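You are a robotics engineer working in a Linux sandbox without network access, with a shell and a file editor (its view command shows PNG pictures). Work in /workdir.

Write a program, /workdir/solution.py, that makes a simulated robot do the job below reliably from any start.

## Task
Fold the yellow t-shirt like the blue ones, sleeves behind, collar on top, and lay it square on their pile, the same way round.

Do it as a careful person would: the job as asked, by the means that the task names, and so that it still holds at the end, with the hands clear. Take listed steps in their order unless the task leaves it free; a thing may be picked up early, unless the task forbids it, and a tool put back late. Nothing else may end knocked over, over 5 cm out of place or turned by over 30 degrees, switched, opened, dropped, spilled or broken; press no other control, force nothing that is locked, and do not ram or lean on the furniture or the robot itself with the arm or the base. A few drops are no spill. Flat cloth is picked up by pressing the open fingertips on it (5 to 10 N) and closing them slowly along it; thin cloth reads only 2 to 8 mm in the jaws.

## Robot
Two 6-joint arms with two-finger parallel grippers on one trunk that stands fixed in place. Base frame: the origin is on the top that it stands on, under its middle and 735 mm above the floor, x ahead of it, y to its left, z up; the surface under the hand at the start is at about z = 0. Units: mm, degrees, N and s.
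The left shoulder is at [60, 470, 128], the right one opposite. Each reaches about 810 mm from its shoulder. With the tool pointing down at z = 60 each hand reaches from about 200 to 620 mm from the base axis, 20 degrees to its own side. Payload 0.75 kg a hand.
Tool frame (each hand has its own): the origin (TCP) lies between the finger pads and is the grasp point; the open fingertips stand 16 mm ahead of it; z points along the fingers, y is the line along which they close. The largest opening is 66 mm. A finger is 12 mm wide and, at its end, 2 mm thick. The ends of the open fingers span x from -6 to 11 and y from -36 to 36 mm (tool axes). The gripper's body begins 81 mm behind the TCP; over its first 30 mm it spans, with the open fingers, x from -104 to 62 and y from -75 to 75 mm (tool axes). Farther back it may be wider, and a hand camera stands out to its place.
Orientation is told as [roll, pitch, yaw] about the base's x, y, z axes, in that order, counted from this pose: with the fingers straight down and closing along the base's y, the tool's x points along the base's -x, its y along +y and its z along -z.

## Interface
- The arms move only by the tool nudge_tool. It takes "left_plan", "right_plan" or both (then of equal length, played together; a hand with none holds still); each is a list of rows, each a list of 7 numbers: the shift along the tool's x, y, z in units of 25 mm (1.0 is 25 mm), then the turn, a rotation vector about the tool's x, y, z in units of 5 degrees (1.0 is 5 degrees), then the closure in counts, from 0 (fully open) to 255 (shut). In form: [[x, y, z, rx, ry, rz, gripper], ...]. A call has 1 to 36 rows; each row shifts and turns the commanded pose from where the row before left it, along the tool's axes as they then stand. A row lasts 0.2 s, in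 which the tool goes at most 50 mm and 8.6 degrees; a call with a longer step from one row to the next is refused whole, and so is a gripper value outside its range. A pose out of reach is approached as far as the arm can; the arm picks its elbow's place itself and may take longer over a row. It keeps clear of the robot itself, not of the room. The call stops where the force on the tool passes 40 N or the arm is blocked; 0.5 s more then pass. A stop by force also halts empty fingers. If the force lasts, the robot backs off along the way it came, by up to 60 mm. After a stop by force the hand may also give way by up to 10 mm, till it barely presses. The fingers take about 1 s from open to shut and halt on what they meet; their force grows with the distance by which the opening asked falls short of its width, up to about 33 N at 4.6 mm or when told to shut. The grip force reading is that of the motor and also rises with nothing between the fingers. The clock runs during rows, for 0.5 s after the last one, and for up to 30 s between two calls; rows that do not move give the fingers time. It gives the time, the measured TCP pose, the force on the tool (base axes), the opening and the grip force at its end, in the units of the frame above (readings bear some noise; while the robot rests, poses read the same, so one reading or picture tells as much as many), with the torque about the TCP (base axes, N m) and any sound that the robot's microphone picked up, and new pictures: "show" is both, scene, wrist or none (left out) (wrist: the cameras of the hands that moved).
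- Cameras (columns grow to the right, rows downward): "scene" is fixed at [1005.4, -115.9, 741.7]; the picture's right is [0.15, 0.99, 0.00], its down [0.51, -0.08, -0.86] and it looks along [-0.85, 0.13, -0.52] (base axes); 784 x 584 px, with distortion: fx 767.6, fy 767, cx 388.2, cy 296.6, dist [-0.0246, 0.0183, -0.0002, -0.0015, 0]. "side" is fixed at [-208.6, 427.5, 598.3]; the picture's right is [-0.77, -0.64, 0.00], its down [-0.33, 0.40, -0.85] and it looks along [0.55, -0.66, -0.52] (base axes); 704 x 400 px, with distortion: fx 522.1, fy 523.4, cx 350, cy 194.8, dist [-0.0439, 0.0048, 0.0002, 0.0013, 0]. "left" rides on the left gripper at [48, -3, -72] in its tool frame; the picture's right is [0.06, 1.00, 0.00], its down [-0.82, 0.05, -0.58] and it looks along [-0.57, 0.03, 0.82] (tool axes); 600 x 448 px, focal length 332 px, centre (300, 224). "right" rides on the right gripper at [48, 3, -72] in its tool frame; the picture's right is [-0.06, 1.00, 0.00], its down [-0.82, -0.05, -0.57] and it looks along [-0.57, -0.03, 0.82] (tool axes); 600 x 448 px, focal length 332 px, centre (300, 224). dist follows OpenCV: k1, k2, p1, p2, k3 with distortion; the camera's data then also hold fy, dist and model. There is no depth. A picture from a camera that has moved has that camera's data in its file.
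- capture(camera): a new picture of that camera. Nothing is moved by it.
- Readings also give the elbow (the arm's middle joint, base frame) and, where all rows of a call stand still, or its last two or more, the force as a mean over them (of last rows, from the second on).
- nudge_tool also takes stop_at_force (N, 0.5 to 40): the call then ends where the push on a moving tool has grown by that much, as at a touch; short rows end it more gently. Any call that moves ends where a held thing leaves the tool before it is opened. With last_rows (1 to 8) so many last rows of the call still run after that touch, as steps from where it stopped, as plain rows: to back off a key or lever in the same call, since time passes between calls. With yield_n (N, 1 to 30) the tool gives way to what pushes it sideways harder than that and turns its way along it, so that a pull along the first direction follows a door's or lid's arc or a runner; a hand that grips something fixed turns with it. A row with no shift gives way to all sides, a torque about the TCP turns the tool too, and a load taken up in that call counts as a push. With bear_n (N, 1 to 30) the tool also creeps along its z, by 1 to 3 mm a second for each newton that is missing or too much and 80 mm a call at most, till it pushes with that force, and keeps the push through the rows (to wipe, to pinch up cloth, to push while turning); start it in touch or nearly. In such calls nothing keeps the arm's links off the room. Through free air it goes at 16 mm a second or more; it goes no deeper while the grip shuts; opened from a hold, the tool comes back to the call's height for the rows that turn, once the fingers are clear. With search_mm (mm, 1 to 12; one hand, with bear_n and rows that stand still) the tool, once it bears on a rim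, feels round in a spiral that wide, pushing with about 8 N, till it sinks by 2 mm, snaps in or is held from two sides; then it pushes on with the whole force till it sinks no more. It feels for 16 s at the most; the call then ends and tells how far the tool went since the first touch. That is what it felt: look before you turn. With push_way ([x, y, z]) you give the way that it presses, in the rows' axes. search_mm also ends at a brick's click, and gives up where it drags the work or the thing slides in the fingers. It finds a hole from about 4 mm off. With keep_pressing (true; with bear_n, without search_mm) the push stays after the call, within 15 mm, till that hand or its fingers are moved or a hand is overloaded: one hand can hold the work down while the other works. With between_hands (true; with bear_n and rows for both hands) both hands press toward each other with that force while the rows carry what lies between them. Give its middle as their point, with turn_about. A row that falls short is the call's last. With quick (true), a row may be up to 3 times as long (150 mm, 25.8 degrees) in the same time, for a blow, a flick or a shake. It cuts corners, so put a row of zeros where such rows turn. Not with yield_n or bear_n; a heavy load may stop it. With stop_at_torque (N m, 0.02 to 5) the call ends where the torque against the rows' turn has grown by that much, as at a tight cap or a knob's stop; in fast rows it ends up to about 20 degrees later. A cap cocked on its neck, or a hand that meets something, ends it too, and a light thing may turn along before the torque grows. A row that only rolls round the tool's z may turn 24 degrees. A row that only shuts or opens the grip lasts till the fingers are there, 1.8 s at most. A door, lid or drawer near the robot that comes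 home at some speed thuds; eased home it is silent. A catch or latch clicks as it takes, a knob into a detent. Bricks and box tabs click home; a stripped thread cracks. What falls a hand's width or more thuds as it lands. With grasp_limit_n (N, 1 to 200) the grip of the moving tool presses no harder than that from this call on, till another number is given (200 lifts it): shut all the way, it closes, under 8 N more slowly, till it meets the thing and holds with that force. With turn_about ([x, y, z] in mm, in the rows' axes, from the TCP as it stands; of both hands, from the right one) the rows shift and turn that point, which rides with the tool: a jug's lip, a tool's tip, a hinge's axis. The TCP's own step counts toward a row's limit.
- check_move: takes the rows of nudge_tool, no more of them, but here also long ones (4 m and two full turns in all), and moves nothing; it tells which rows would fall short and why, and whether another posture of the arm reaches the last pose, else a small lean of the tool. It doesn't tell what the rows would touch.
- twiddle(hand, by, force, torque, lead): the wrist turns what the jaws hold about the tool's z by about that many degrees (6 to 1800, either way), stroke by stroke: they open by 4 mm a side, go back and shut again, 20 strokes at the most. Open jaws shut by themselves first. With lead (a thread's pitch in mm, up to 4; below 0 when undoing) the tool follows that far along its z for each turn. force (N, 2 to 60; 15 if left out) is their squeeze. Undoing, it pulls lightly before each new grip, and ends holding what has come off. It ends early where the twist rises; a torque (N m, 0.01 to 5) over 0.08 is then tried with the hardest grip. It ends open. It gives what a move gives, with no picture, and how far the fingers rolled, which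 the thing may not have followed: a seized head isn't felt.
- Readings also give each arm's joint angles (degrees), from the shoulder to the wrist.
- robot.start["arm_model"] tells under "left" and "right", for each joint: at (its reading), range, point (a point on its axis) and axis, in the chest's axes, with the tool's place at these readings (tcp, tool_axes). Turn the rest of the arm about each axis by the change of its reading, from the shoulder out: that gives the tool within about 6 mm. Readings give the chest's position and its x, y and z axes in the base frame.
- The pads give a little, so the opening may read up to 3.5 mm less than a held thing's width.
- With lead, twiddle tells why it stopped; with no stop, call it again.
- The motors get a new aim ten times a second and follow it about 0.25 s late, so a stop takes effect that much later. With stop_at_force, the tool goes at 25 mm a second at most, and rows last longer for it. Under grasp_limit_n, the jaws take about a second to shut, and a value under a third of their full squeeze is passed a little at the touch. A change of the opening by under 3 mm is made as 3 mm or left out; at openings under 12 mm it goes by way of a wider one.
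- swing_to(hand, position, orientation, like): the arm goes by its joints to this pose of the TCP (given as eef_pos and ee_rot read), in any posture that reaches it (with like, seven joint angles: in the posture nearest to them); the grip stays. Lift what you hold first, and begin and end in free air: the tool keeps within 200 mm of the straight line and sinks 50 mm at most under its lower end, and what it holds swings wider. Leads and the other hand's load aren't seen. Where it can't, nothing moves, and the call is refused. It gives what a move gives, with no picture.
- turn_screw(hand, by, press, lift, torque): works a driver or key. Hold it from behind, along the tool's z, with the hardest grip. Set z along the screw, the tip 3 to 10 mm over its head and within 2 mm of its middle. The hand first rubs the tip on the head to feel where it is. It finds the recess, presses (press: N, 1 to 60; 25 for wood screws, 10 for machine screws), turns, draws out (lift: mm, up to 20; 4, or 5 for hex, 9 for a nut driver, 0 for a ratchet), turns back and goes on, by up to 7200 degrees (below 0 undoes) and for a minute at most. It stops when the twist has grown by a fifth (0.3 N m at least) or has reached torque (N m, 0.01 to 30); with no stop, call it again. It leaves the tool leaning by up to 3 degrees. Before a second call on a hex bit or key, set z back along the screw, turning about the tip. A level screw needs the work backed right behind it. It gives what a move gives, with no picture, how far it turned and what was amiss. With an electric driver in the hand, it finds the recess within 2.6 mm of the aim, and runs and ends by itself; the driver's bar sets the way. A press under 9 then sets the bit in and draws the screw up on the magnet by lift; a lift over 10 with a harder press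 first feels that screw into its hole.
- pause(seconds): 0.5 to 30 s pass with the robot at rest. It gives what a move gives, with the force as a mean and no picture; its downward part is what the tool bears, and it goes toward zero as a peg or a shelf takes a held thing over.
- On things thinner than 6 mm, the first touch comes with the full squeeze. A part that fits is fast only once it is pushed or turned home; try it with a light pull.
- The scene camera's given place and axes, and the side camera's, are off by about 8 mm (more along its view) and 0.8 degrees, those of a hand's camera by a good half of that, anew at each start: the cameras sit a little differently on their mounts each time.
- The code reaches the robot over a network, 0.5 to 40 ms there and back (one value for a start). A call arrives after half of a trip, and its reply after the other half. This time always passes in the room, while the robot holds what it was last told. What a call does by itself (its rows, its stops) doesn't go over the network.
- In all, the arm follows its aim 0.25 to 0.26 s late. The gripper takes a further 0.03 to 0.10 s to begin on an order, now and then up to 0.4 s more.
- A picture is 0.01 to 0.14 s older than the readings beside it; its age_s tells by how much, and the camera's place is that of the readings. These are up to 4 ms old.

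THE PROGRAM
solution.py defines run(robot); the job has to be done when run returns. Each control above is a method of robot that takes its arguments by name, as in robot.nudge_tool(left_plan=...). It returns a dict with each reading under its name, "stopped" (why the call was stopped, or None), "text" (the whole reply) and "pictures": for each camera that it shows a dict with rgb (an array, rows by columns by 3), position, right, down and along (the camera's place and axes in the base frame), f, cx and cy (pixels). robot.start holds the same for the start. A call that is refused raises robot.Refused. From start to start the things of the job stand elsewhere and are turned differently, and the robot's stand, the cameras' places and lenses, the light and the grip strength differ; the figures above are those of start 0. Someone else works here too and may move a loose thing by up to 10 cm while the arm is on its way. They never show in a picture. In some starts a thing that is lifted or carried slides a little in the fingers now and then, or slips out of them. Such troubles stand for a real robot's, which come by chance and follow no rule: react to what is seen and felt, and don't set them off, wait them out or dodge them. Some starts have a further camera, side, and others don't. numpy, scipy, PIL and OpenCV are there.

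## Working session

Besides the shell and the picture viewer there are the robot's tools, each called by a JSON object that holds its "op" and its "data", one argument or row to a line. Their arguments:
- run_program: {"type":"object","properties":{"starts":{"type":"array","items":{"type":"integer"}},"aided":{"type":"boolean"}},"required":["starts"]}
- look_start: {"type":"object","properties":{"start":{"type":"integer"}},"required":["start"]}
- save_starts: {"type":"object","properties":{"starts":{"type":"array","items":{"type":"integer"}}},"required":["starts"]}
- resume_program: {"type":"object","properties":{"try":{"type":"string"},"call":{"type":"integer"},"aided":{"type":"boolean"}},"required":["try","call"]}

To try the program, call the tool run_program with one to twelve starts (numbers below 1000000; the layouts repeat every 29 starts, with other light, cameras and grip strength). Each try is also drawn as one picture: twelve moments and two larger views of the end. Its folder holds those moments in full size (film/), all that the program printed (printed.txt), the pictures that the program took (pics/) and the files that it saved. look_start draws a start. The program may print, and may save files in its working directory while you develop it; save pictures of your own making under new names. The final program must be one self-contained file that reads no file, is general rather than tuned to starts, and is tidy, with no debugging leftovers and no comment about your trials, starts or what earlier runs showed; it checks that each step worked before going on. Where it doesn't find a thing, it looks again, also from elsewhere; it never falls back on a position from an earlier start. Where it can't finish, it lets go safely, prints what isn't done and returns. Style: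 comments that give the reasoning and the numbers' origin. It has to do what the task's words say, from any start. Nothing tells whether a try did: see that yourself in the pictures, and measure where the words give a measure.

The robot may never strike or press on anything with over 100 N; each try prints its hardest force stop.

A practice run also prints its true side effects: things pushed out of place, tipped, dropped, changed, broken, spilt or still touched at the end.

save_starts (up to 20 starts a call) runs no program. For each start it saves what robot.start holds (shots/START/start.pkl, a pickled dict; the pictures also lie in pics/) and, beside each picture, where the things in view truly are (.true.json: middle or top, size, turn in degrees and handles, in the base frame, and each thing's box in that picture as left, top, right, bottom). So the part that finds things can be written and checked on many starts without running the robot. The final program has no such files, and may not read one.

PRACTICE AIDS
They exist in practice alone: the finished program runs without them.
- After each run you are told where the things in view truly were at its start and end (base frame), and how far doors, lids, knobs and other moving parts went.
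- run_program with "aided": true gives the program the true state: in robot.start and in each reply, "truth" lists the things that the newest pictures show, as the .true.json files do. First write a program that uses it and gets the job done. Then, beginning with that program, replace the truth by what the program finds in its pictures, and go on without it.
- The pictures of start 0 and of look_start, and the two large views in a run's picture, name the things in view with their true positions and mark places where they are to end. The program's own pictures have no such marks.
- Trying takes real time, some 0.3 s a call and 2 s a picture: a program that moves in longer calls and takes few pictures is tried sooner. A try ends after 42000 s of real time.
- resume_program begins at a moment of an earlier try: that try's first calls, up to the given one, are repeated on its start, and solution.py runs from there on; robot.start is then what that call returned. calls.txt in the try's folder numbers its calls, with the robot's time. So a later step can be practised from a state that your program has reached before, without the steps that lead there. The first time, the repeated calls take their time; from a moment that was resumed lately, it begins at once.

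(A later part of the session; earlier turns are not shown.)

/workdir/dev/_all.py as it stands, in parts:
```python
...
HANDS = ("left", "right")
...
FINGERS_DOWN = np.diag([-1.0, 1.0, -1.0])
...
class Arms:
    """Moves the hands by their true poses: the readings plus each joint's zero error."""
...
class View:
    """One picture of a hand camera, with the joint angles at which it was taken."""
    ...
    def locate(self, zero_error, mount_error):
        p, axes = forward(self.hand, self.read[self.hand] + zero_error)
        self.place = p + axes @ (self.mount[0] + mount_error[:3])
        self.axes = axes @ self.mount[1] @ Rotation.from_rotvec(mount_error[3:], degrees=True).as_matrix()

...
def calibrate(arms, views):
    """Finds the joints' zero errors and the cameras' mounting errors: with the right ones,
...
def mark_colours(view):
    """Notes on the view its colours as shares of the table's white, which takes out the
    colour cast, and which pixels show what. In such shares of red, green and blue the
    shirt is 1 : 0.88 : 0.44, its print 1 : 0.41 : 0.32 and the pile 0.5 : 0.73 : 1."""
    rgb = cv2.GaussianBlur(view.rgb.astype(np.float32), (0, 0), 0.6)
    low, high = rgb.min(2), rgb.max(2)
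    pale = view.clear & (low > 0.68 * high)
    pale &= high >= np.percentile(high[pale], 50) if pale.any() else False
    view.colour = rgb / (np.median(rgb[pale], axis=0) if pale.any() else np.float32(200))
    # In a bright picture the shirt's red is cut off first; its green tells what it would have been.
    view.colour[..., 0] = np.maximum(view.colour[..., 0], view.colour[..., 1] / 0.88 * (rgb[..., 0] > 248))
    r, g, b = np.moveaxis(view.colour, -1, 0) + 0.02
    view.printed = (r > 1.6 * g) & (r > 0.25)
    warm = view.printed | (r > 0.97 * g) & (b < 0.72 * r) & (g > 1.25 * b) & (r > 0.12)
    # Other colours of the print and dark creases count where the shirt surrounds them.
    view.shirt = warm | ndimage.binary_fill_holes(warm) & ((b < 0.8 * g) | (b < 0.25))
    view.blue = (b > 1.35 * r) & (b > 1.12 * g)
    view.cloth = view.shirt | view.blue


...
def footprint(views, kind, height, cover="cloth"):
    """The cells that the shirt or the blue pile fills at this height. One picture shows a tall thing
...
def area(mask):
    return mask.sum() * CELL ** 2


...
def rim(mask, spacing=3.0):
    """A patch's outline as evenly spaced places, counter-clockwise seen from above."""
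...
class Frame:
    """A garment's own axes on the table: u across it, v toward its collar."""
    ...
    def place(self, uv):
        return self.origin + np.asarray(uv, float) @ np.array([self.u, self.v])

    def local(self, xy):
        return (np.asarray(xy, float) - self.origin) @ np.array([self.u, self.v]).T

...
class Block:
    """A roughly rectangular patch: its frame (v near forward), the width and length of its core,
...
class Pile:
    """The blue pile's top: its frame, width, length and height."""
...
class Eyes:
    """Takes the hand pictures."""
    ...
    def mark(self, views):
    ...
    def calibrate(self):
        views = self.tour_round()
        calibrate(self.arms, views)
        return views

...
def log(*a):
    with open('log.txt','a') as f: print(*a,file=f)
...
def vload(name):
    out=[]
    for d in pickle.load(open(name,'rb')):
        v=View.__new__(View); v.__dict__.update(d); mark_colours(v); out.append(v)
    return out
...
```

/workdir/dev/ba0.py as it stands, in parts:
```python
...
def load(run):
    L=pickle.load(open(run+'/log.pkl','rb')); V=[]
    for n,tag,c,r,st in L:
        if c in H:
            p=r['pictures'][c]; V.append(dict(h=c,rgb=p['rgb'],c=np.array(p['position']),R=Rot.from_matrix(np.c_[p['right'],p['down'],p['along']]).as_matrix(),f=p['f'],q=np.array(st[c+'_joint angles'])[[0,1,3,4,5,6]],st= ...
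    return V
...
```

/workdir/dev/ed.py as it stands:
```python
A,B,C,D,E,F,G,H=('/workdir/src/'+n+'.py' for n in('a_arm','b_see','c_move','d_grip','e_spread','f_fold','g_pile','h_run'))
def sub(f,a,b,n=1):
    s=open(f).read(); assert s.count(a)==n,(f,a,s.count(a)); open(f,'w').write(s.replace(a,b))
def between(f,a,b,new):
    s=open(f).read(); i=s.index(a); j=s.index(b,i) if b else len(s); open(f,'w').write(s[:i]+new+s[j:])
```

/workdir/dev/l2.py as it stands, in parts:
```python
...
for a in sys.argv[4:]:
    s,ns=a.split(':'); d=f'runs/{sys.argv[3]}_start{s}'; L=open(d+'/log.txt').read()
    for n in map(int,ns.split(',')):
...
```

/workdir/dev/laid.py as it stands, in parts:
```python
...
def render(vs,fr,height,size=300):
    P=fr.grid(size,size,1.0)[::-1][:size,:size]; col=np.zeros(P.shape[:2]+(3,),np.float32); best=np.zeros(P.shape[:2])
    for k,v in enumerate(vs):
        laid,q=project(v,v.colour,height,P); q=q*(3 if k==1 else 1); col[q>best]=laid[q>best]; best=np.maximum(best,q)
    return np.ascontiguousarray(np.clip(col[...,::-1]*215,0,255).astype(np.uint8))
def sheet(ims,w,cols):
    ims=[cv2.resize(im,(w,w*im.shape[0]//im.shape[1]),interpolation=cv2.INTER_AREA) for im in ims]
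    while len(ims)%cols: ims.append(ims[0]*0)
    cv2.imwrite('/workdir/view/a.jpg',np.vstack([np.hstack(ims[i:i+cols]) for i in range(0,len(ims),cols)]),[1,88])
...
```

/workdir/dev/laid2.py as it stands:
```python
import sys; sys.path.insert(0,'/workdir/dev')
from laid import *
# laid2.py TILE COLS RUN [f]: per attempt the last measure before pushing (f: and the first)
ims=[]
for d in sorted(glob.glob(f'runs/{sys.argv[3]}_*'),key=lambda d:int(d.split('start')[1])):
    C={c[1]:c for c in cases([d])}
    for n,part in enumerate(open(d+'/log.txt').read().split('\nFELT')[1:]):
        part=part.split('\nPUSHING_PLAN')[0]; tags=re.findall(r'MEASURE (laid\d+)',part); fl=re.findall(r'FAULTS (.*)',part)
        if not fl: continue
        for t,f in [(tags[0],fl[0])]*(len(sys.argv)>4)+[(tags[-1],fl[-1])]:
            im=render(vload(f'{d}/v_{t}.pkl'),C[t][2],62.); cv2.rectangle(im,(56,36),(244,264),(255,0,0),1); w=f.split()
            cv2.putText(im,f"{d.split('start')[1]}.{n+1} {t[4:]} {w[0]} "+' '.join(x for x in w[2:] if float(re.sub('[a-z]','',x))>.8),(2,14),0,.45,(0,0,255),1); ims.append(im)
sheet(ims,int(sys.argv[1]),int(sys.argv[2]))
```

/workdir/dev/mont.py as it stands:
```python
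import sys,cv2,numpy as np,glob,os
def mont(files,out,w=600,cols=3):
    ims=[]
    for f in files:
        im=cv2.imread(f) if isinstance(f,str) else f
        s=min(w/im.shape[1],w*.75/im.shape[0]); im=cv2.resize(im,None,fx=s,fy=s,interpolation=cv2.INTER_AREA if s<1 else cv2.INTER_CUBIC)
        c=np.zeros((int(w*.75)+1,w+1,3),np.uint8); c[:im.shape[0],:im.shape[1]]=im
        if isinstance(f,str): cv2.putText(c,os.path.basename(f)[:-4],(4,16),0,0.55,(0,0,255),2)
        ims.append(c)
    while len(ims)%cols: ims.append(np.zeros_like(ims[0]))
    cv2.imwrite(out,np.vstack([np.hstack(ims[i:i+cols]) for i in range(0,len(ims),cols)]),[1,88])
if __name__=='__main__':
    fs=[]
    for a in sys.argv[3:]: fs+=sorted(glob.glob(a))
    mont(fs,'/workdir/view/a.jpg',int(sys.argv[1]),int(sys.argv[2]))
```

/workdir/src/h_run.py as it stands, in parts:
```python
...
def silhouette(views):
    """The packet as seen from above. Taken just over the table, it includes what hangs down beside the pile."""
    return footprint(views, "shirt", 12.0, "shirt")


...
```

```bash
cd /workdir; python3 dev/b.py 028 145 146 147 148 150 151 152 153 155 157 158 163; python3 dev/laid2.py 330 4 028
```

```text
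== 145 | 1o^ m110 tips w426 | 2o^ m31 hem w308 | 3o m4 | 4S 221x415 | 5S 156x420 | 6S 153x413 | 7H 162x201 push push felt40/2 | 8P^ [183x216 ] b11/1 [181x215 ] b10/-1 | 9B^ push push [183x216 ] min70
== 146 | 1o^ m109 tips w434 | 2o^ m35 hem w295 | 3o m9 hem w322 | 4o m7 | 5S 232x416 | 6S 157x421 | 7H 163x203 push felt39/2 | 8P^ [183x216 out0.82] b13/-1 [183x217 ] b4/-1 | 9B^ push [179x221 out0.86] min68
== 147 | 1o^ m109 push | 2o^ m110 push | 3o^ m110 tips w427 | 4o^ m30 hem w305 | 5o m7 | 6S 233x406 | 7S 168x419 | 8H 177x194 push felt41/2 | 9P^ [194x222 size0.90 edge0.91 out1.32 sq0.95] b23/-1 [191x222 ] b12/-1 [193x222 size0.89 edge0.85 out1.21] b8/-1 [192x222 ] b5/1 | 10B^ push push [194x222 ] min65
== 148 | 1o^ m104 tips w448 | 2o^ m33 hem w313 | 3o m4 | 4S 230x419 | 5S 165x418 | 6S 160x420 | 7H 168x209 push felt41/2 | 8P^ [205x227 size2.43 edge1.43 out2.18 sq0.88] b36/1 !not of pile's size | 9o^ m82 FETCH | 10o^ m99 tips w330 | 11o^ m46 tips w469 | 12o m45 hem w306 | 13o^ m25 tips w475 | 14o^ m31 tips w475 | 15o m35 hem w299 | 16o^ m4 side w308 | 17o^ m41 hem w312 | 18o m4 | 19S 226x419 | 20S 166x418 | 21S 160x415 | 22S 159x410 | 23H 168x203 felt40/2 | 24P^ [204x219 size1.73 edge0.94 out1.37] b24/1 [201x220 size1.60 out1.14] b20/-1 [201x219 size1.57 out1.14] b13/1 [195x220 size1.53 edge0.81 out1.16 sq0.88] b14/-1 [194x220 size1.61 edge0.89 out1.28 sq0.95 smooth0.94] !not of pile's size | 25o^ m90 FETCH | 26o^ m116 tips w271 | 27o^ m69 tips w338 | 28o^ m20 hem w323 | 29o m8 | 30S 223x418 | 31S 154x421 | 32S 153x422 | 33H 158x211 felt40/2 | 34P^ [184x222 size0.98 edge0.99 out1.62 smooth0.87] b25/-1 [185x222 col0.91 out1.20 smooth1.37] b11/-1 [183x222 col1.05 out1.33 smooth1.41] b7/1 !not smooth | 35o^ m90 FETCH | 36o m81 tips w471 | 37o^ m29 hem w312 | 38o m6 | 39S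 225x423 min230
== 150 !blue pile not in view !blue pile not in view !blue pile not in view !blue pile not in view !blue pile not in view !blue pile not in view min6
== 151 | 1o^ m110 tips w422 | 2o^ m31 hem w299 | 3o m6 | 4S 226x428 | 5S 154x418 | 6H 170x202 push push felt38/2 | 7P^ [182x223 out0.93] b17/-1 [179x224 out1.06] b11/1 [177x223 out0.99] b10/-1 [176x225 out1.05] b8/1 !something sticks out | 8o^ m92 push | 9o^ m95 push | 10o^ m93 FETCH | 11o^ m85 tips w468 | 12o m29 hem w294 | 13o m8 | 14S 222x411 | 15S 140x405 slip | 16H 150x211 push felt37/2 | 17P^ [196x237 col1.00 size1.49 edge1.25 out1.89 sq1.01] b32/-1 [195x237 col0.98 size1.55 edge1.30 out1.97 sq1.03] b22/-1 [196x237 size1.17 edge0.95 out1.38] b15/1 [188x238 col0.92 size1.01 edge0.94 out1.37] b12/1 [187x237 col0.94 size0.88 edge0.93 out1.35] !something sticks out | 18o^ m84 push | 19o^ m87 FETCH | 20o^ m89 tips w371 | 21o^ m31 hem !empty | 22o^ m27 hem !empty | 23o^ m23 hem !empty | 24o^ m22 hem w316 | 25o m16 hem w287 | 26o^ m15 hem w253 | 27o m15 tips w464 | 28o m28 tips w480 | 29o^ m26 tips w488 | 30o m35 hem w300 | 31o^ m7 side w294 | 32o m42 hem w293 | 33o m7 | 34S 233x408 | 35S 159x408 slip | 36H 166x204 push felt36/2 | 37P^ [176x226 out0.82] b13/-1 [175x227 out0.84] b6/1 | 38B^ push push push [175x230 ] min221
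== 152 | 1o^ m107 tips w439 | 2o^ m32 hem w315 | 3o m4 | 4S 226x422 | 5S 151x421 | 6S 150x425 | 7H 155x205 felt39/2 | 8P^ [168x213 size0.85] b9/-1 [169x212 size0.81] b6/1 min62
== 153 | 1o^ m108 tips w439 | 2o^ m31 hem w305 | 3o m5 | 4S 234x417 | 5S 156x416 | 6H 163x196 push felt39/2 | 7P^ [174x202 ] b9/1 | 8B^ push push push [174x209 ] min60
== 155 | 1o^ m109 tips w415 | 2o^ m31 hem w294 | 3o m8 | 4S 210x422 | 5S 146x426 | 6H 156x205 push felt38/2 | 7P^ [177x233 edge0.85 out1.22] b22/-1 [176x233 out0.88] b15/-1 [178x232 out0.92] b8/-1 [178x233 out1.12] b6/-1 !something sticks out | 8o^ m89 push | 9o^ m91 FETCH | 10o m100 tips w369 | 11o m44 tips w423 | 12o m50 tips w436 | 13o m35 tips w435 | 14o m35 tips w486 | 15o m36 hem w304 | 16o^ m5 side w306 | 17o^ m33 hem w299 | 18o m4 | 19S 234x417 | 20S 164x423 | 21S 158x424 | 22H 170x202 push felt37/2 | 23P^ [191x218 size1.08 edge1.11 out1.65] b28/-1 [191x221 size1.08 edge1.11 out1.65] b16/-1 [191x222 size1.14 edge1.11 out1.65] b10/1 [189x219 size0.84 edge1.11 out1.65] b9/-1 [189x225 size0.84 edge1.11 out1.65] !something sticks out | 24o^ m91 push | 25o^ m90 FETCH | 26o^ m85 tips w425 | 27o^ m19 hem w289 | 28o m32 hem3345 tips w487 | 29o^ m27 tips w457 | 30o m35 hem w293 | 31o^ m9 side w315 | 32o^ m37 hem w287 | 33o m7 | 34S 221x418 | 35S 155x415 | 36S 152x421 | 37H 161x204 push STOP !hand could not follow  felt38/2 | 38P^ [198x215 size1.14 edge0.84 out1.20] b21/1 [192x214 ] b10/-1 | 39B^ push push push [196x214 size1.15 out0.95] min230
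== 157 | 1o^ m111 tips w459 | 2o^ m31 hem w301 | 3o m9 | 4S 231x394 | 5S 152x420 | 6H 169x207 push felt45/2 | 7P^ [192x232 size1.40 out1.06 sq1.08] b20/1 [192x235 size1.11 out1.04 sq0.87] b19/-1 [182x236 out0.88] b11/1 [180x240 out0.94 sq0.87] b4/-1 !something sticks out | 8o^ m89 push | 9o^ m92 FETCH | 10o^ m85 tips w480 | 11o^ m29 hem w316 | 12o m35 tips w481 | 13o^ m30 tips w490 | 14o m39 hem w298 | 15o^ m10 side w314 | 16o m40 hem w311 | 17o m6 | 18S 230x404 | 19S 162x401 | 20H 179x208 push felt43/2 | 21P^ [195x216 col1.27 size1.59 edge1.45 out2.22 sq1.00 smooth0.84] b37/-1 !something sticks out | 22o^ m89 FETCH | 23o^ m89 tips w421 | 24o^ m25 tips w477 | 25o^ m29 tips w434 | 26o m39 tips w448 | 27o m34 tips w424 | 28o^ m33 hem w370 | 29o m32 tips w474 | 30o m21 hem w293 | 31o m6 | 32S 226x405 | 33S 144x410 STOP !hand could not follow  | 34H 154x404 STOP !hand could not follow  | 35H 154x406 | 36H 161x200 felt41/2 | 37P^ [169x230 col0.82 size0.86 edge1.24 out2.05 sq1.13] b34/1 [170x232 col0.86 out1.40] b22/1 [165x234 size0.85 out1.84 sq1.08] b5/-1 !something sticks out | 38o^ m87 min231
== 158 | 1o^ m104 tips w431 | 2o^ m32 hem w298 | 3o m6 | 4S 225x422 | 5S 155x421 | 6S 153x423 | 7H 161x197 push felt38/2 | 8P^ [175x208 ] b12/1 | 9B^ push [174x210 ] min61
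== 163 | 1o^ m109 tips w438 | 2o^ m32 tips w484 | 3o^ m26 tips w481 | 4o m34 hem w307 | 5o m3 | 6S 222x423 | 7S 160x413 | 8H 175x204 felt41/2 | 9P^ [191x221 size0.96 out1.13] b24/1 !out of reach [192x221 size0.95 out1.13] b16/1 [186x222 size0.85 out1.20] b7/-1 !something sticks out | 10o^ m88 FETCH | 11o m86 tips w466 | 12o m29 hem !empty | 13o m29 hem w304 | 14o m7 | 15S 227x422 | 16S 160x412 | 17H 171x206 felt40/2 | 18P^ [197x222 size1.24 edge0.81 out1.15] b23/1 !out of reach [198x221 size1.27 edge0.85 out1.21 sq0.82] b18/1 [185x223 size0.85 out1.44] b11/-1 [182x223 out1.24] b4/-1 !something sticks out | 19o^ m89 FETCH | 20o^ m86 tips slip w387 | 21o m78 tips w412 | 22o m44 hem w260 | 23o m4 | 24S 225x417 | 25S 155x417 | 26H 164x202 felt41/2 | 27P^ [184x215 size0.96 edge1.01 out1.48 sq0.85] b31/1 !out of reach [184x215 size0.95 edge1.00 out1.47 sq0.90] b20/1 [178x215 out0.83] b8/-1 min178
```

View /workdir/view/a.jpg

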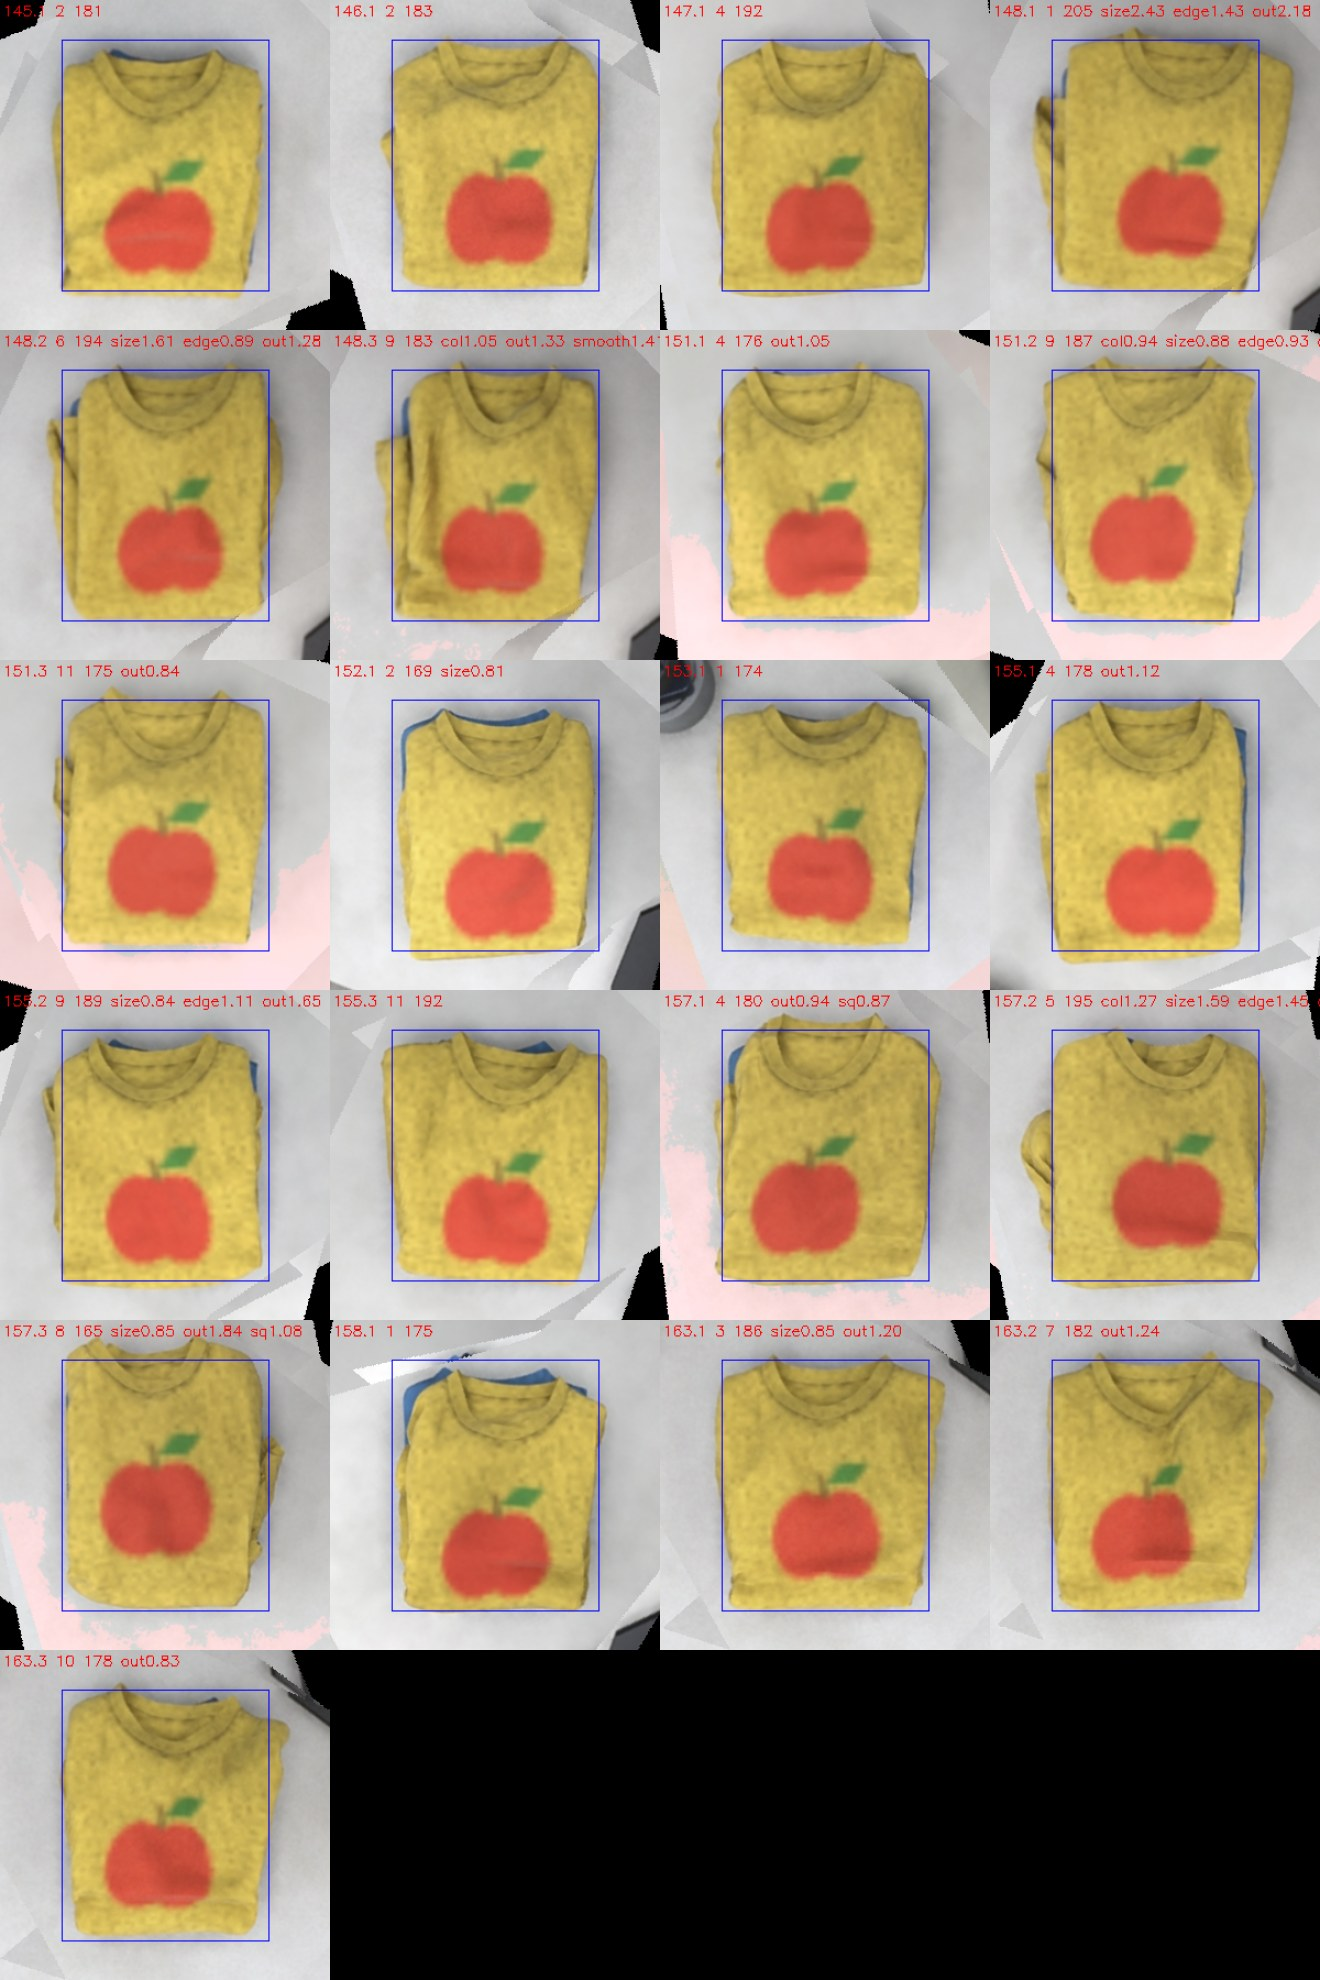

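```bash
cd /workdir && ls runs/028_start150 | head; ls runs/028_start150/pics | head -70 | tr '\n' ' '; grep -v "^  c" runs/028_start150/log.txt | cut -c1-200; python3 - <<'EOF'
import cv2,glob,numpy as np
fs=sorted(glob.glob('/workdir/runs/028_start150/pics/*.png'))[:30]
ims=[cv2.resize(cv2.imread(f),(240,180)) for f in fs]
ims+= [ims[0]*0]*(30-len(ims))
cv2.imwrite('/workdir/view/a.jpg',np.vstack([np.hstack(ims[i:i+6]) for i in range(0,30,6)]))
EOF
```

```text
calls.txt
film
film.png
log.txt
pics
printed.txt
solution.py
000_left.json 000_left.png 000_right.json 000_right.png 000_scene.json 000_scene.png 000_side.json 000_side.png 002_left.json 002_left.png 003_right.json 003_right.png 006_left.json 006_left.png 007_right.json 007_right.png 009_left.json 009_left.png 010_right.json 010_right.png 012_left.json 012_left.png 013_right.json 013_right.png 017_left.json 017_left.png 018_right.json 018_right.png 020_left.json 020_left.png 021_right.json 021_right.png 024_left.json 024_left.png 025_right.json 025_right.png 027_left.json 027_left.png 028_right.json 028_right.png 030_left.json 030_left.png 031_right.json 031_right.png 034_left.json 034_left.png 035_right.json 035_right.png 039_left.json 039_left.png 040_right.json 040_right.png 042_left.json 042_left.png 043_right.json 043_right.png 046_left.json 046_left.png 047_right.json 047_right.png 049_left.json 049_left.png 050_right.json 050_right.png 053_left.json 053_left.png 054_right.json 054_right.png 056_left.json 056_left.png TROUBLE Trouble('the blue pile is not in view') ['succeeds', 'fold_and_stack', 'ready2', 'get_ready', '__init__', 'find']
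TROUBLE Trouble('the blue pile is not in view') ['succeeds', 'fold_and_stack', 'ready2', 'get_ready', '__init__', 'find']
TROUBLE Trouble('the blue pile is not in view') ['succeeds', 'fold_and_stack', 'ready2', 'get_ready', '__init__', 'find']
TROUBLE Trouble('the blue pile is not in view') ['succeeds', 'fold_and_stack', 'ready2', 'get_ready', '__init__', 'find']
TROUBLE Trouble('the blue pile is not in view') ['succeeds', 'fold_and_stack', 'ready2', 'get_ready', '__init__', 'find']
TROUBLE Trouble('the blue pile is not in view') ['succeeds', 'fold_and_stack', 'ready2', 'get_ready', '__init__', 'find']
END call 229 min 6 [([310, 334, 31], 148), ([310, 337, 10], 147)]
```

View /workdir/view/a.jpg

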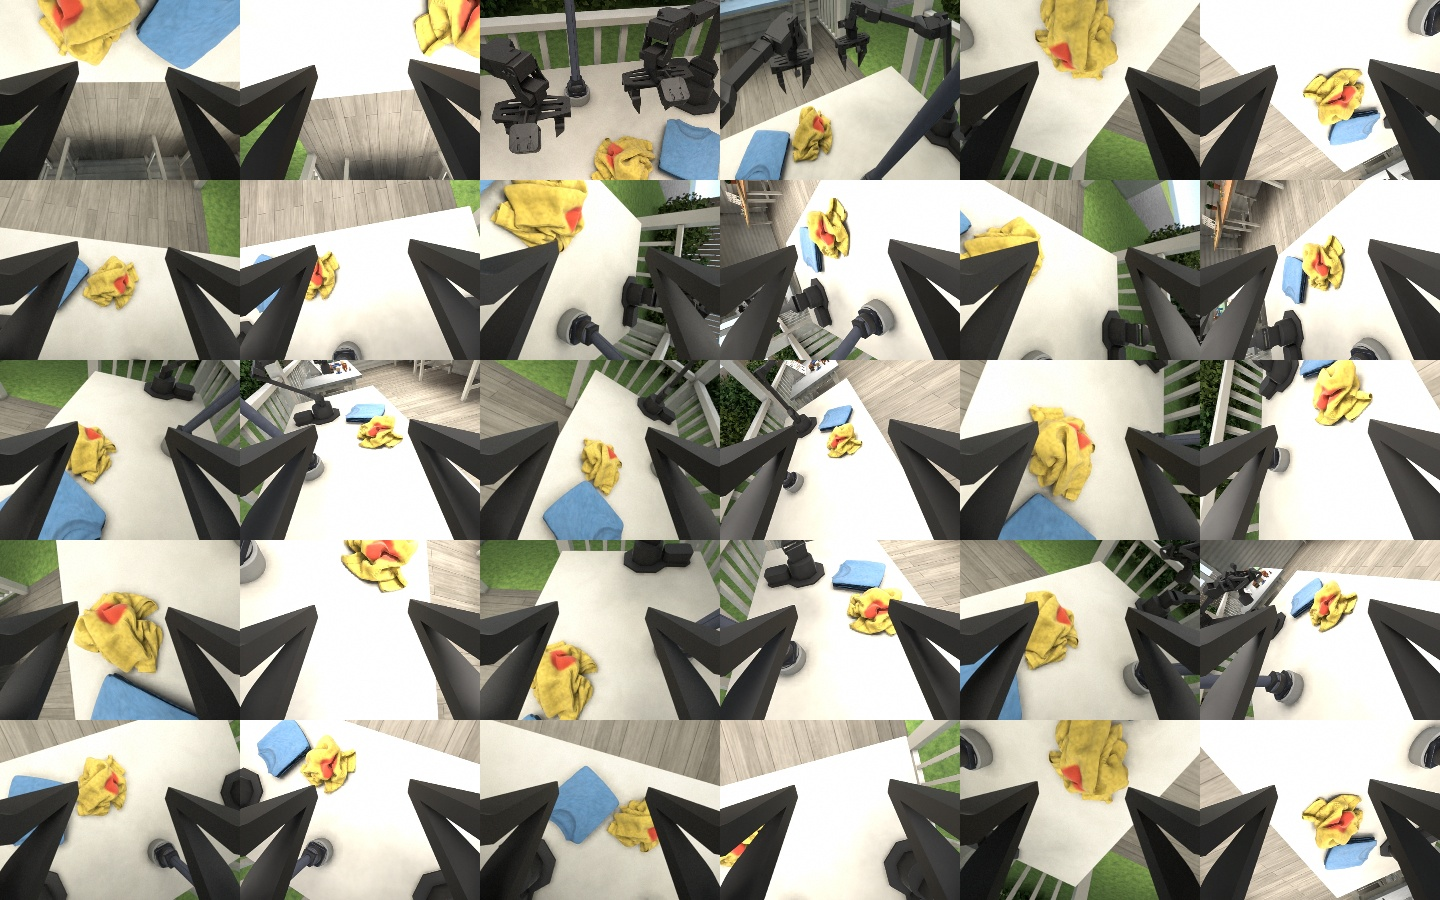

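```bash
cd /workdir && ls dev; cat runs/028_start150/pics/003_right.json; head -8 runs/028_start150/calls.txt | cut -c1-300; cat dev/fake.py | head -50; cat dev/lib.py 2>/dev/null | head -30
```

```text
_all.py
b.py
ba0.py
ba1.py
ba2.py
brief.sh
chain.py
crop.py
design.py
design2.py
ds.pkl
ds.py
e1.py
e10.py
e11.py
e12.py
e13.py
e14.py
e15.py
e2.py
e3.py
e4.py
e5.py
e6.py
e7.py
e8.py
e9.py
ed.py
fake.py
flipv.py
h.py
harness.py
hem.pkl
hemds.py
hemr.py
hemt.py
l2.py
laid.py
laid2.py
lay.py
lib0.py
load.py
mk.sh
mont.py
nom2.py
nomall.sh
nominal.py
pushfit.py
reg.py
reg2.py
reg3.py
reg4.py
sheet0.py
show.py
strips.py
t.py
t1.py
t2.py
tab.py
two.py
x.py
zoom.py
{"position": [345.1, -218.2, 324.8], "right": [-0.9048, 0.33, 0.2694], "down": [0.4259, 0.6921, 0.5828], "along": [0.0058, 0.642, -0.7667], "f": 332.5, "cx": 300.0, "cy": 224.0, "age_s": 0.126}1 2.7 s nudge_tool
2 2.7 s capture
3 2.8 s capture
4 7.1 s nudge_tool
5 7.1 s capture
6 7.2 s capture
7 9.5 s nudge_tool
8 9.6 s capture
"""Dry run of solution.py: a kinematic stand-in robot that replays saved views."""
import sys; sys.path.insert(0,'/workdir/dev')
import os,pickle,numpy as np,runpy
from scipy.spatial.transform import Rotation
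class Fake:
    class Refused(Exception): pass
    def __init__(s,start):
        s.start=pickle.load(open(f'/workdir/shots/{start%29}/start.pkl','rb')); s.st=dict(s.start); s.st.update(stopped=None,text='',t=0)
    def nudge_tool(s,**kw):
        st=dict(s.st); D=np.diag([-1.,1,-1])
        for h in ('left','right'):
            if h+'_plan' not in kw: continue
            assert 1<=len(kw[h+'_plan'])<=36
            p=np.array(st[h+'_eef_pos'],float); R=Rotation.from_euler('xyz',st[h+'_ee_rot'],degrees=True).as_matrix()@D
            for r in kw[h+'_plan']:
                assert np.linalg.norm(r[:3])<=2*(3 if kw.get('quick') else 1) and np.linalg.norm(r[3:6])*5<=8.6*(3 if kw.get('quick') else 1),r
                p=p+R@r[:3]*25; R=R@Rotation.from_rotvec(np.array(r[3:6])*5,degrees=True).as_matrix(); st['t']+=.2/len([k for k in kw if 'plan' in k])
            st[h+'_eef_pos']=p; st[h+'_ee_rot']=Rotation.from_matrix(R@D).as_euler('xyz',degrees=True); st[h+'_width']=max(3.0,round(66*(1-r[6]/255),1))
        st['t']=round(st['t']+.5,1); s.st=st; return st
    def capture(s,camera): return {**s.st,'pictures':s.start['pictures']}
```

```bash
cd /workdir && cat dev/load.py; cat dev/laid2.py | head -30; python3 - <<'EOF'
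import cv2,numpy as np
for n in ('003_right','028_right','035_right','040_right','039_left','042_left'):
    im=cv2.imread(f'/workdir/runs/028_start150/pics/{n}.png')[...,::-1].astype(float)
    r,g,b=np.moveaxis(im,-1,0)
    bl=(b>r+25)&(b>150); ye=(r>b+50)&(g>b+50)&(r>150); pr=(r>g+60)&(r>150)
    print(n,'blue',bl.sum(),np.percentile(im[bl],[10,50,90],axis=0).tolist(),'yellow',np.percentile(im[ye],[10,50,90],axis=0).tolist(),'print',np.percentile(im[pr],[50,90],axis=0).tolist() if pr.any() else '', 'white',np.median(im[im.min(2)>170],axis=0))
EOF
```

```text
import glob,os,sys
_src=''.join(open(f).read() for f in sorted(glob.glob('/workdir/src/[a-y]_*.py')))+open('/workdir/dev/harness.py').read()
open('/workdir/dev/_all.py','w').write(_src)
sys.path.insert(0,'/workdir/dev')
from _all import *
from mont import mont
def log(*a): print(*a)
import _all; _all.log=log

import json
def start_truth(s):
    out={}
    for f in sorted(glob.glob(f'/workdir/shots/{s%29}/pics/*.true.json')):
        for t in json.load(open(f))['things']:
            if 'yellow' in t['name']: out['shirt']=t
            elif 'blue' in t['name'] and t['centre'][2]>25: out['pile']=t
    return out
import sys; sys.path.insert(0,'/workdir/dev')
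from laid import *
# laid2.py TILE COLS RUN [f]: per attempt the last measure before pushing (f: and the first)
ims=[]
for d in sorted(glob.glob(f'runs/{sys.argv[3]}_*'),key=lambda d:int(d.split('start')[1])):
    C={c[1]:c for c in cases([d])}
    for n,part in enumerate(open(d+'/log.txt').read().split('\nFELT')[1:]):
        part=part.split('\nPUSHING_PLAN')[0]; tags=re.findall(r'MEASURE (laid\d+)',part); fl=re.findall(r'FAULTS (.*)',part)
        if not fl: continue
        for t,f in [(tags[0],fl[0])]*(len(sys.argv)>4)+[(tags[-1],fl[-1])]:
            im=render(vload(f'{d}/v_{t}.pkl'),C[t][2],62.); cv2.rectangle(im,(56,36),(244,264),(255,0,0),1); w=f.split()
            cv2.putText(im,f"{d.split('start')[1]}.{n+1} {t[4:]} {w[0]} "+' '.join(x for x in w[2:] if float(re.sub('[a-z]','',x))>.8),(2,14),0,.45,(0,0,255),1); ims.append(im)
sheet(ims,int(sys.argv[1]),int(sys.argv[2]))
003_right blue 6080 [[143.0, 182.0, 216.0], [165.0, 207.0, 248.0], [176.0, 219.0, 255.0]] yellow [[203.0, 166.0, 82.0], [253.0, 222.0, 109.0], [255.0, 253.0, 135.0]] print [[249.0, 112.0, 82.0], [255.0, 164.29999999999995, 104.0]] white [255. 255. 254.]Traceback (most recent call last):
  File "<stdin>", line 6, in <module>
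    return _quantile_unchecked(
        a, q, axis, out, overwrite_input, method, keepdims, weights)
    return _ureduce(a,
                    func=_quantile_ureduce_func,
    ...<5 lines>...
                    overwrite_input=overwrite_input,
                    method=method)
    r = func(a, **kwargs)
    result = _quantile(arr,
                       quantiles=q,
    ...<2 lines>...
                       out=out,
                       weights=wgt)
    slices_having_nans = np.isnan(arr[-1, ...])
                                  ~~~^^^^^^^^^
IndexError: index -1 is out of bounds for axis 0 with size 0
```

```bash
cd /workdir && cat >> dev/load.py <<'EOF'

def pic_views(d,upto=None):
    """Views rebuilt from a run's saved pictures (pairs left,right taken together)."""
    import types
    J=lambda f:json.load(open(f[:-4]+'.json'))
    s=int(d.split('start')[1]); st=pickle.load(open(f'/workdir/shots/{s%29}/start.pkl','rb'))
    arms=Arms(types.SimpleNamespace(start=st)); mounts={h:View(arms,h,st['pictures'][h]).mount for h in HANDS}
    fs=[f for f in sorted(glob.glob(d+'/pics/*.png'),key=lambda f:int(os.path.basename(f).split('_')[0])) if '/000_' not in f][:upto]; out=[]
    for pair in zip(fs[::2],fs[1::2]):
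        state={}; pics={}
        for f in pair:
            h=f.split('_')[-1][:-4]; j=J(f); A=Rotation.from_matrix(np.transpose([j[k] for k in('right','down','along')])).as_matrix()@mounts[h][1].T
            state[h+'_eef_pos']=np.array(j['position'])-A@mounts[h][0]; state[h+'_ee_rot']=Rotation.from_matrix(A@FINGERS_DOWN).as_euler('xyz',degrees=True)
            pics[h]={**j,'position':np.array(j['position']),'rgb':cv2.imread(f)[...,::-1].copy()}
        arms.state=state; out+=[View(arms,h,pics[h]) for h in HANDS]
    return arms,out
EOF
cat > /tmp/p.py <<'EOF'
import sys; sys.path.insert(0,'/workdir/dev')
from load import *
arms,views=pic_views('/workdir/runs/028_start150',24)
eyes=Eyes(arms); eyes.mark(views[:20]); print(calibrate(arms,views[:20]),arms.zero_error)
for v in views: v.locate(arms.zero_error[v.hand],arms.mount_error[v.hand])
eyes.mark(views[20:])
ims=[]
for v in views:
    im=v.rgb[...,::-1].copy(); im[v.blue]=(255,0,0); im[v.shirt]=(0,200,255); im[v.printed]=(0,0,255); im[~v.clear]//=3
    ims.append(cv2.resize(im,(240,180)))
cv2.imwrite('/workdir/view/a.jpg',np.vstack([np.hstack(ims[i:i+6]) for i in range(0,24,6)]))
print(area(footprint(views,'blue',30.)), [round(area(footprint([v for v in views if v.hand==h],'blue',30.))) for h in HANDS])
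EOF
python3 /tmp/p.py
```

```text
0.6024562201501024 {'left': array([ 2.3, -0.2, -0.5, -6.2, -2.5, -0.3]), 'right': array([-1. , -0.6,  0.6,  1.8, -1. ,  3.3])}
4224.0 [33416, 4808]
```

View /workdir/view/a.jpg

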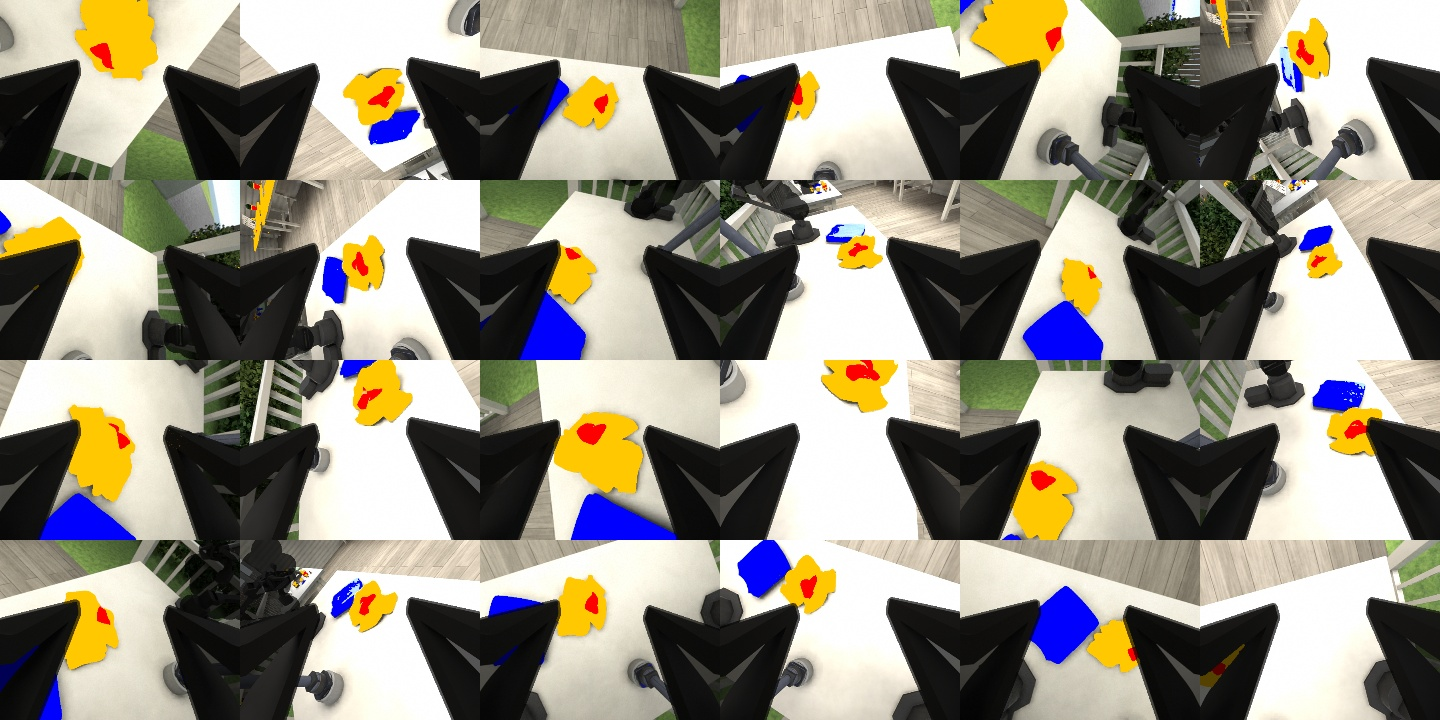

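```bash
cd /workdir && cat > /tmp/e2.py <<'EOF'
import sys; sys.path.insert(0,'/workdir/dev')
from ed import *
sub(B,"    view.blue = (b > 1.35 * r) & (b > 1.12 * g)\n","    # Where the pile's blue is cut off, it still has more green than red.\n    view.blue = (b > 1.35 * r) & (b > 1.12 * g) | (rgb[..., 2] > 245) & (g > 1.1 * r)\n")
EOF
python3 /tmp/e2.py; python3 /tmp/p.py; cat dev/laid.py | head -30; grep "TRUTH" runs/028_start151/log.txt | head -2
```

```text
0.6024562201501024 {'left': array([ 2.3, -0.2, -0.5, -6.2, -2.5, -0.3]), 'right': array([-1. , -0.6,  0.6,  1.8, -1. ,  3.3])}
31004.0 [33416, 32240]
import sys; sys.path.insert(0,'/workdir/dev')
from load import *
# laid.py TILE COLS dirs... : laid packets in the pile's frame as the program found it
def cases(dirs):
    for d in [d for a in dirs for d in sorted(glob.glob(a),key=lambda d:(d.split('_start')[0],int(d.split('_start')[1])))]:
        fr=tp=None
        for l in open(d+'/log.txt'):
            m=re.match(r'(?:FOUND|PILE) \[\s*(-?[\d.]+)\s+(-?[\d.]+)\] (-?\d+)',l)
            if m: fr=Frame((float(m[1]),float(m[2])),heading(float(m[3])))
            if l.startswith('PILE'): h=float(l.split('[[')[0].split()[-1])
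            if l.startswith('TURNING_PLAN'): tp=l.split()[1]
            m=re.match(r'MEASURE (laid\d*)',l)
            if m: yield d,m[1],fr,h,tp
def render(vs,fr,height,size=300):
    P=fr.grid(size,size,1.0)[::-1][:size,:size]; col=np.zeros(P.shape[:2]+(3,),np.float32); best=np.zeros(P.shape[:2])
    for k,v in enumerate(vs):
        laid,q=project(v,v.colour,height,P); q=q*(3 if k==1 else 1); col[q>best]=laid[q>best]; best=np.maximum(best,q)
    return np.ascontiguousarray(np.clip(col[...,::-1]*215,0,255).astype(np.uint8))
def sheet(ims,w,cols):
    ims=[cv2.resize(im,(w,w*im.shape[0]//im.shape[1]),interpolation=cv2.INTER_AREA) for im in ims]
    while len(ims)%cols: ims.append(ims[0]*0)
    cv2.imwrite('/workdir/view/a.jpg',np.vstack([np.hstack(ims[i:i+cols]) for i in range(0,len(ims),cols)]),[1,88])
if __name__=='__main__':
    ims=[]
    for d,tag,fr,h,tp in cases(sys.argv[3:]):
        im=render(vload(f'{d}/v_{tag}.pkl'),fr,62.); cv2.rectangle(im,(56,36),(244,264),(255,0,0),1)
        cv2.putText(im,f"{d[-11:].split('/')[-1].replace('_start','/')} {tag[4:]} {fr.origin.astype(int)} {bearing(fr.v):.0f} c{tp}",(2,14),0,.45,(0,0,255),1); ims.append(im)
    sheet(ims,int(sys.argv[1]),int(sys.argv[2]))
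TRUTH in pile frame {'corners': [[-95, 79, 50], [-79, -120, 64], [79, -117, 70], [79, 87, 56]], 'own_corners': [[-73, 52, 48], [70, 45, 51], [-31, 34, 52], [20, 27, 49]], 'neck': [[-18, 98, 43]], 'centre': [[-4, -24, 56]]} {'top_z': 85.0, 'lies_open': 0.29}
TRUTH in pile frame {'corners': [[-88, 87, 49], [-80, -120, 64], [78, -117, 70], [78, 87, 56]], 'own_corners': [[-74, 52, 48], [69, 45, 51], [-32, 35, 52], [19, 27, 49]], 'neck': [[-19, 100, 43]], 'centre': [[-5, -24, 56]]} {'top_z': 85.0, 'lies_open': 0.29}
```

```bash
cd /workdir && cat > dev/sil.py <<'EOF'
import sys; sys.path.insert(0,'/workdir/dev')
from laid import *
# sil.py TILE COLS RUN start:n ... : silhouettes, cores and true corners
def pile_of(d,n):
    p=Pile.__new__(Pile); p.__dict__.update(pickle.load(open(f'{d}/pile{n}.pkl','rb'))); p.frame=Frame(*p.frame); return p
if __name__=='__main__':
  ims=[]
  for a in sys.argv[4:]:
    s,ns=a.split(':'); d=f'runs/{sys.argv[3]}_start{s}'
    for n in ns.split(','):
        p=pile_of(d,n); vs=vload(f'{d}/v_laid{n}.pkl'); m=silhouette(vs); b=Block(m,p.frame.v); o=p.frame.local(rim(m))
        im=render(vs,p.frame,62.); px=lambda uv:np.int32(np.rint(np.asarray(uv)*[1,-1]+150))
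        cv2.polylines(im,[px(o)],True,(0,0,255)); cv2.polylines(im,[px(np.array([[-1,-1],[1,-1],[1,1],[-1,1]])*[p.width/2,p.length/2+2.5])],True,(255,0,0))
        cv2.polylines(im,[px(p.frame.local(b.frame.place(np.array([[-1,-1],[1,-1],[1,1],[-1,1]])*[b.width/2,b.length/2])))],True,(0,120,0))
        cv2.putText(im,f'{s}:{n}',(2,14),0,.45,(0,0,255),1); ims.append(im)
        t=re.search(rf"MEASURE laid{n} .*?TRUTH in pile frame (.*?)\n",open(d+'/log.txt').read(),re.S)
        print(s,n,'pile',round(p.width),round(p.length),'ext',o.min(0).round(),o.max(0).round(),'prot',(b.reach-np.array([b.width,b.length]*2)/2).round(),t and re.sub(r"'own_corners.*'neck'|'centre.*'top_z'|, 'lies.*| ","",t[1]))
  sheet(ims,int(sys.argv[1]),int(sys.argv[2]))
EOF
python3 dev/sil.py 400 3 028 151:1,4 155:1,4,9,12 157:4 163:1,3 148:6 147:4 146:3
```

```text
151 1 pile 187 222 ext [-107. -113.] [ 95. 122.] prot [14.  3.  7.  9.] {'corners':[[-95,79,50],[-79,-120,64],[79,-117,70],[79,87,56]],:[[-18,98,43]],:85.0
151 4 pile 187 222 ext [-106. -113.] [ 94. 123.] prot [16.  3.  9.  9.] {'corners':[[-86,90,48],[-80,-120,64],[78,-117,71],[78,87,56]],:[[-17,100,43]],:85.0
155 1 pile 189 226 ext [-116. -124.] [ 81. 119.] prot [15.  3.  5.  7.] {'corners':[[-88,85,56],[-86,-114,63],[74,-110,54],[66,101,49]],:[[-3,103,43]],:80.0
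155 4 pile 189 226 ext [-114. -122.] [ 81. 120.] prot [12.  2.  6.  7.] {'corners':[[-87,87,54],[-86,-117,60],[74,-110,54],[67,101,48]],:[[-1,103,43]],:78.0
155 9 pile 189 226 ext [-122. -121.] [ 88. 117.] prot [13.  4.  5.  8.] {'corners':[[-127,59,2],[-89,-116,58],[84,-101,76],[76,94,48]],:[[-11,94,44]],:81.0
155 12 pile 189 226 ext [-107. -110.] [111. 120.] prot [ 8.  3. 14. 14.] {'corners':[[-77,-111,56],[74,-115,64],[105,80,51],[-100,87,62]],:[[19,94,44]],:79.0
157 4 pile 186 223 ext [-102. -121.] [102. 126.] prot [14.  4.  8.  7.] {'corners':[[-57,112,50],[-88,-113,67],[75,-111,74],[92,92,47]],:[[-2,113,43]],:79.0
163 1 pile 189 226 ext [ -99. -111.] [114. 120.] prot [ 6.  2. 14. 11.] {'corners':[[-81,-113,58],[79,-109,65],[111,92,50],[-93,91,51]],:[[6,102,43]],:80.0
163 3 pile 189 226 ext [ -99. -113.] [112. 120.] prot [ 5.  2. 18. 10.] {'corners':[[-82,-113,58],[79,-109,65],[111,88,49],[-95,91,51]],:[[3,102,43]],:81.0
148 6 pile 188 222 ext [-116. -113.] [112. 122.] prot [16.  4. 17. 10.] {'corners':[[-118,69,14],[-72,-116,59],[87,-106,54],[86,107,60]],:[[9,104,43]],:80.0
147 4 pile 189 222 ext [-108. -119.] [ 96. 115.] prot [7. 5. 4. 8.] {'corners':[[-98,80,49],[-94,-113,64],[83,-107,68],[81,97,56]],:[[-3,100,45]],:84.0
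146 3 pile 187 222 ext [-101. -114.] [ 95. 119.] prot [13.  3.  4.  8.] {'corners':[[-78,-106,70],[80,-107,61],[75,102,50],[-101,77,43]],:[[4,105,43]],:87.0
```

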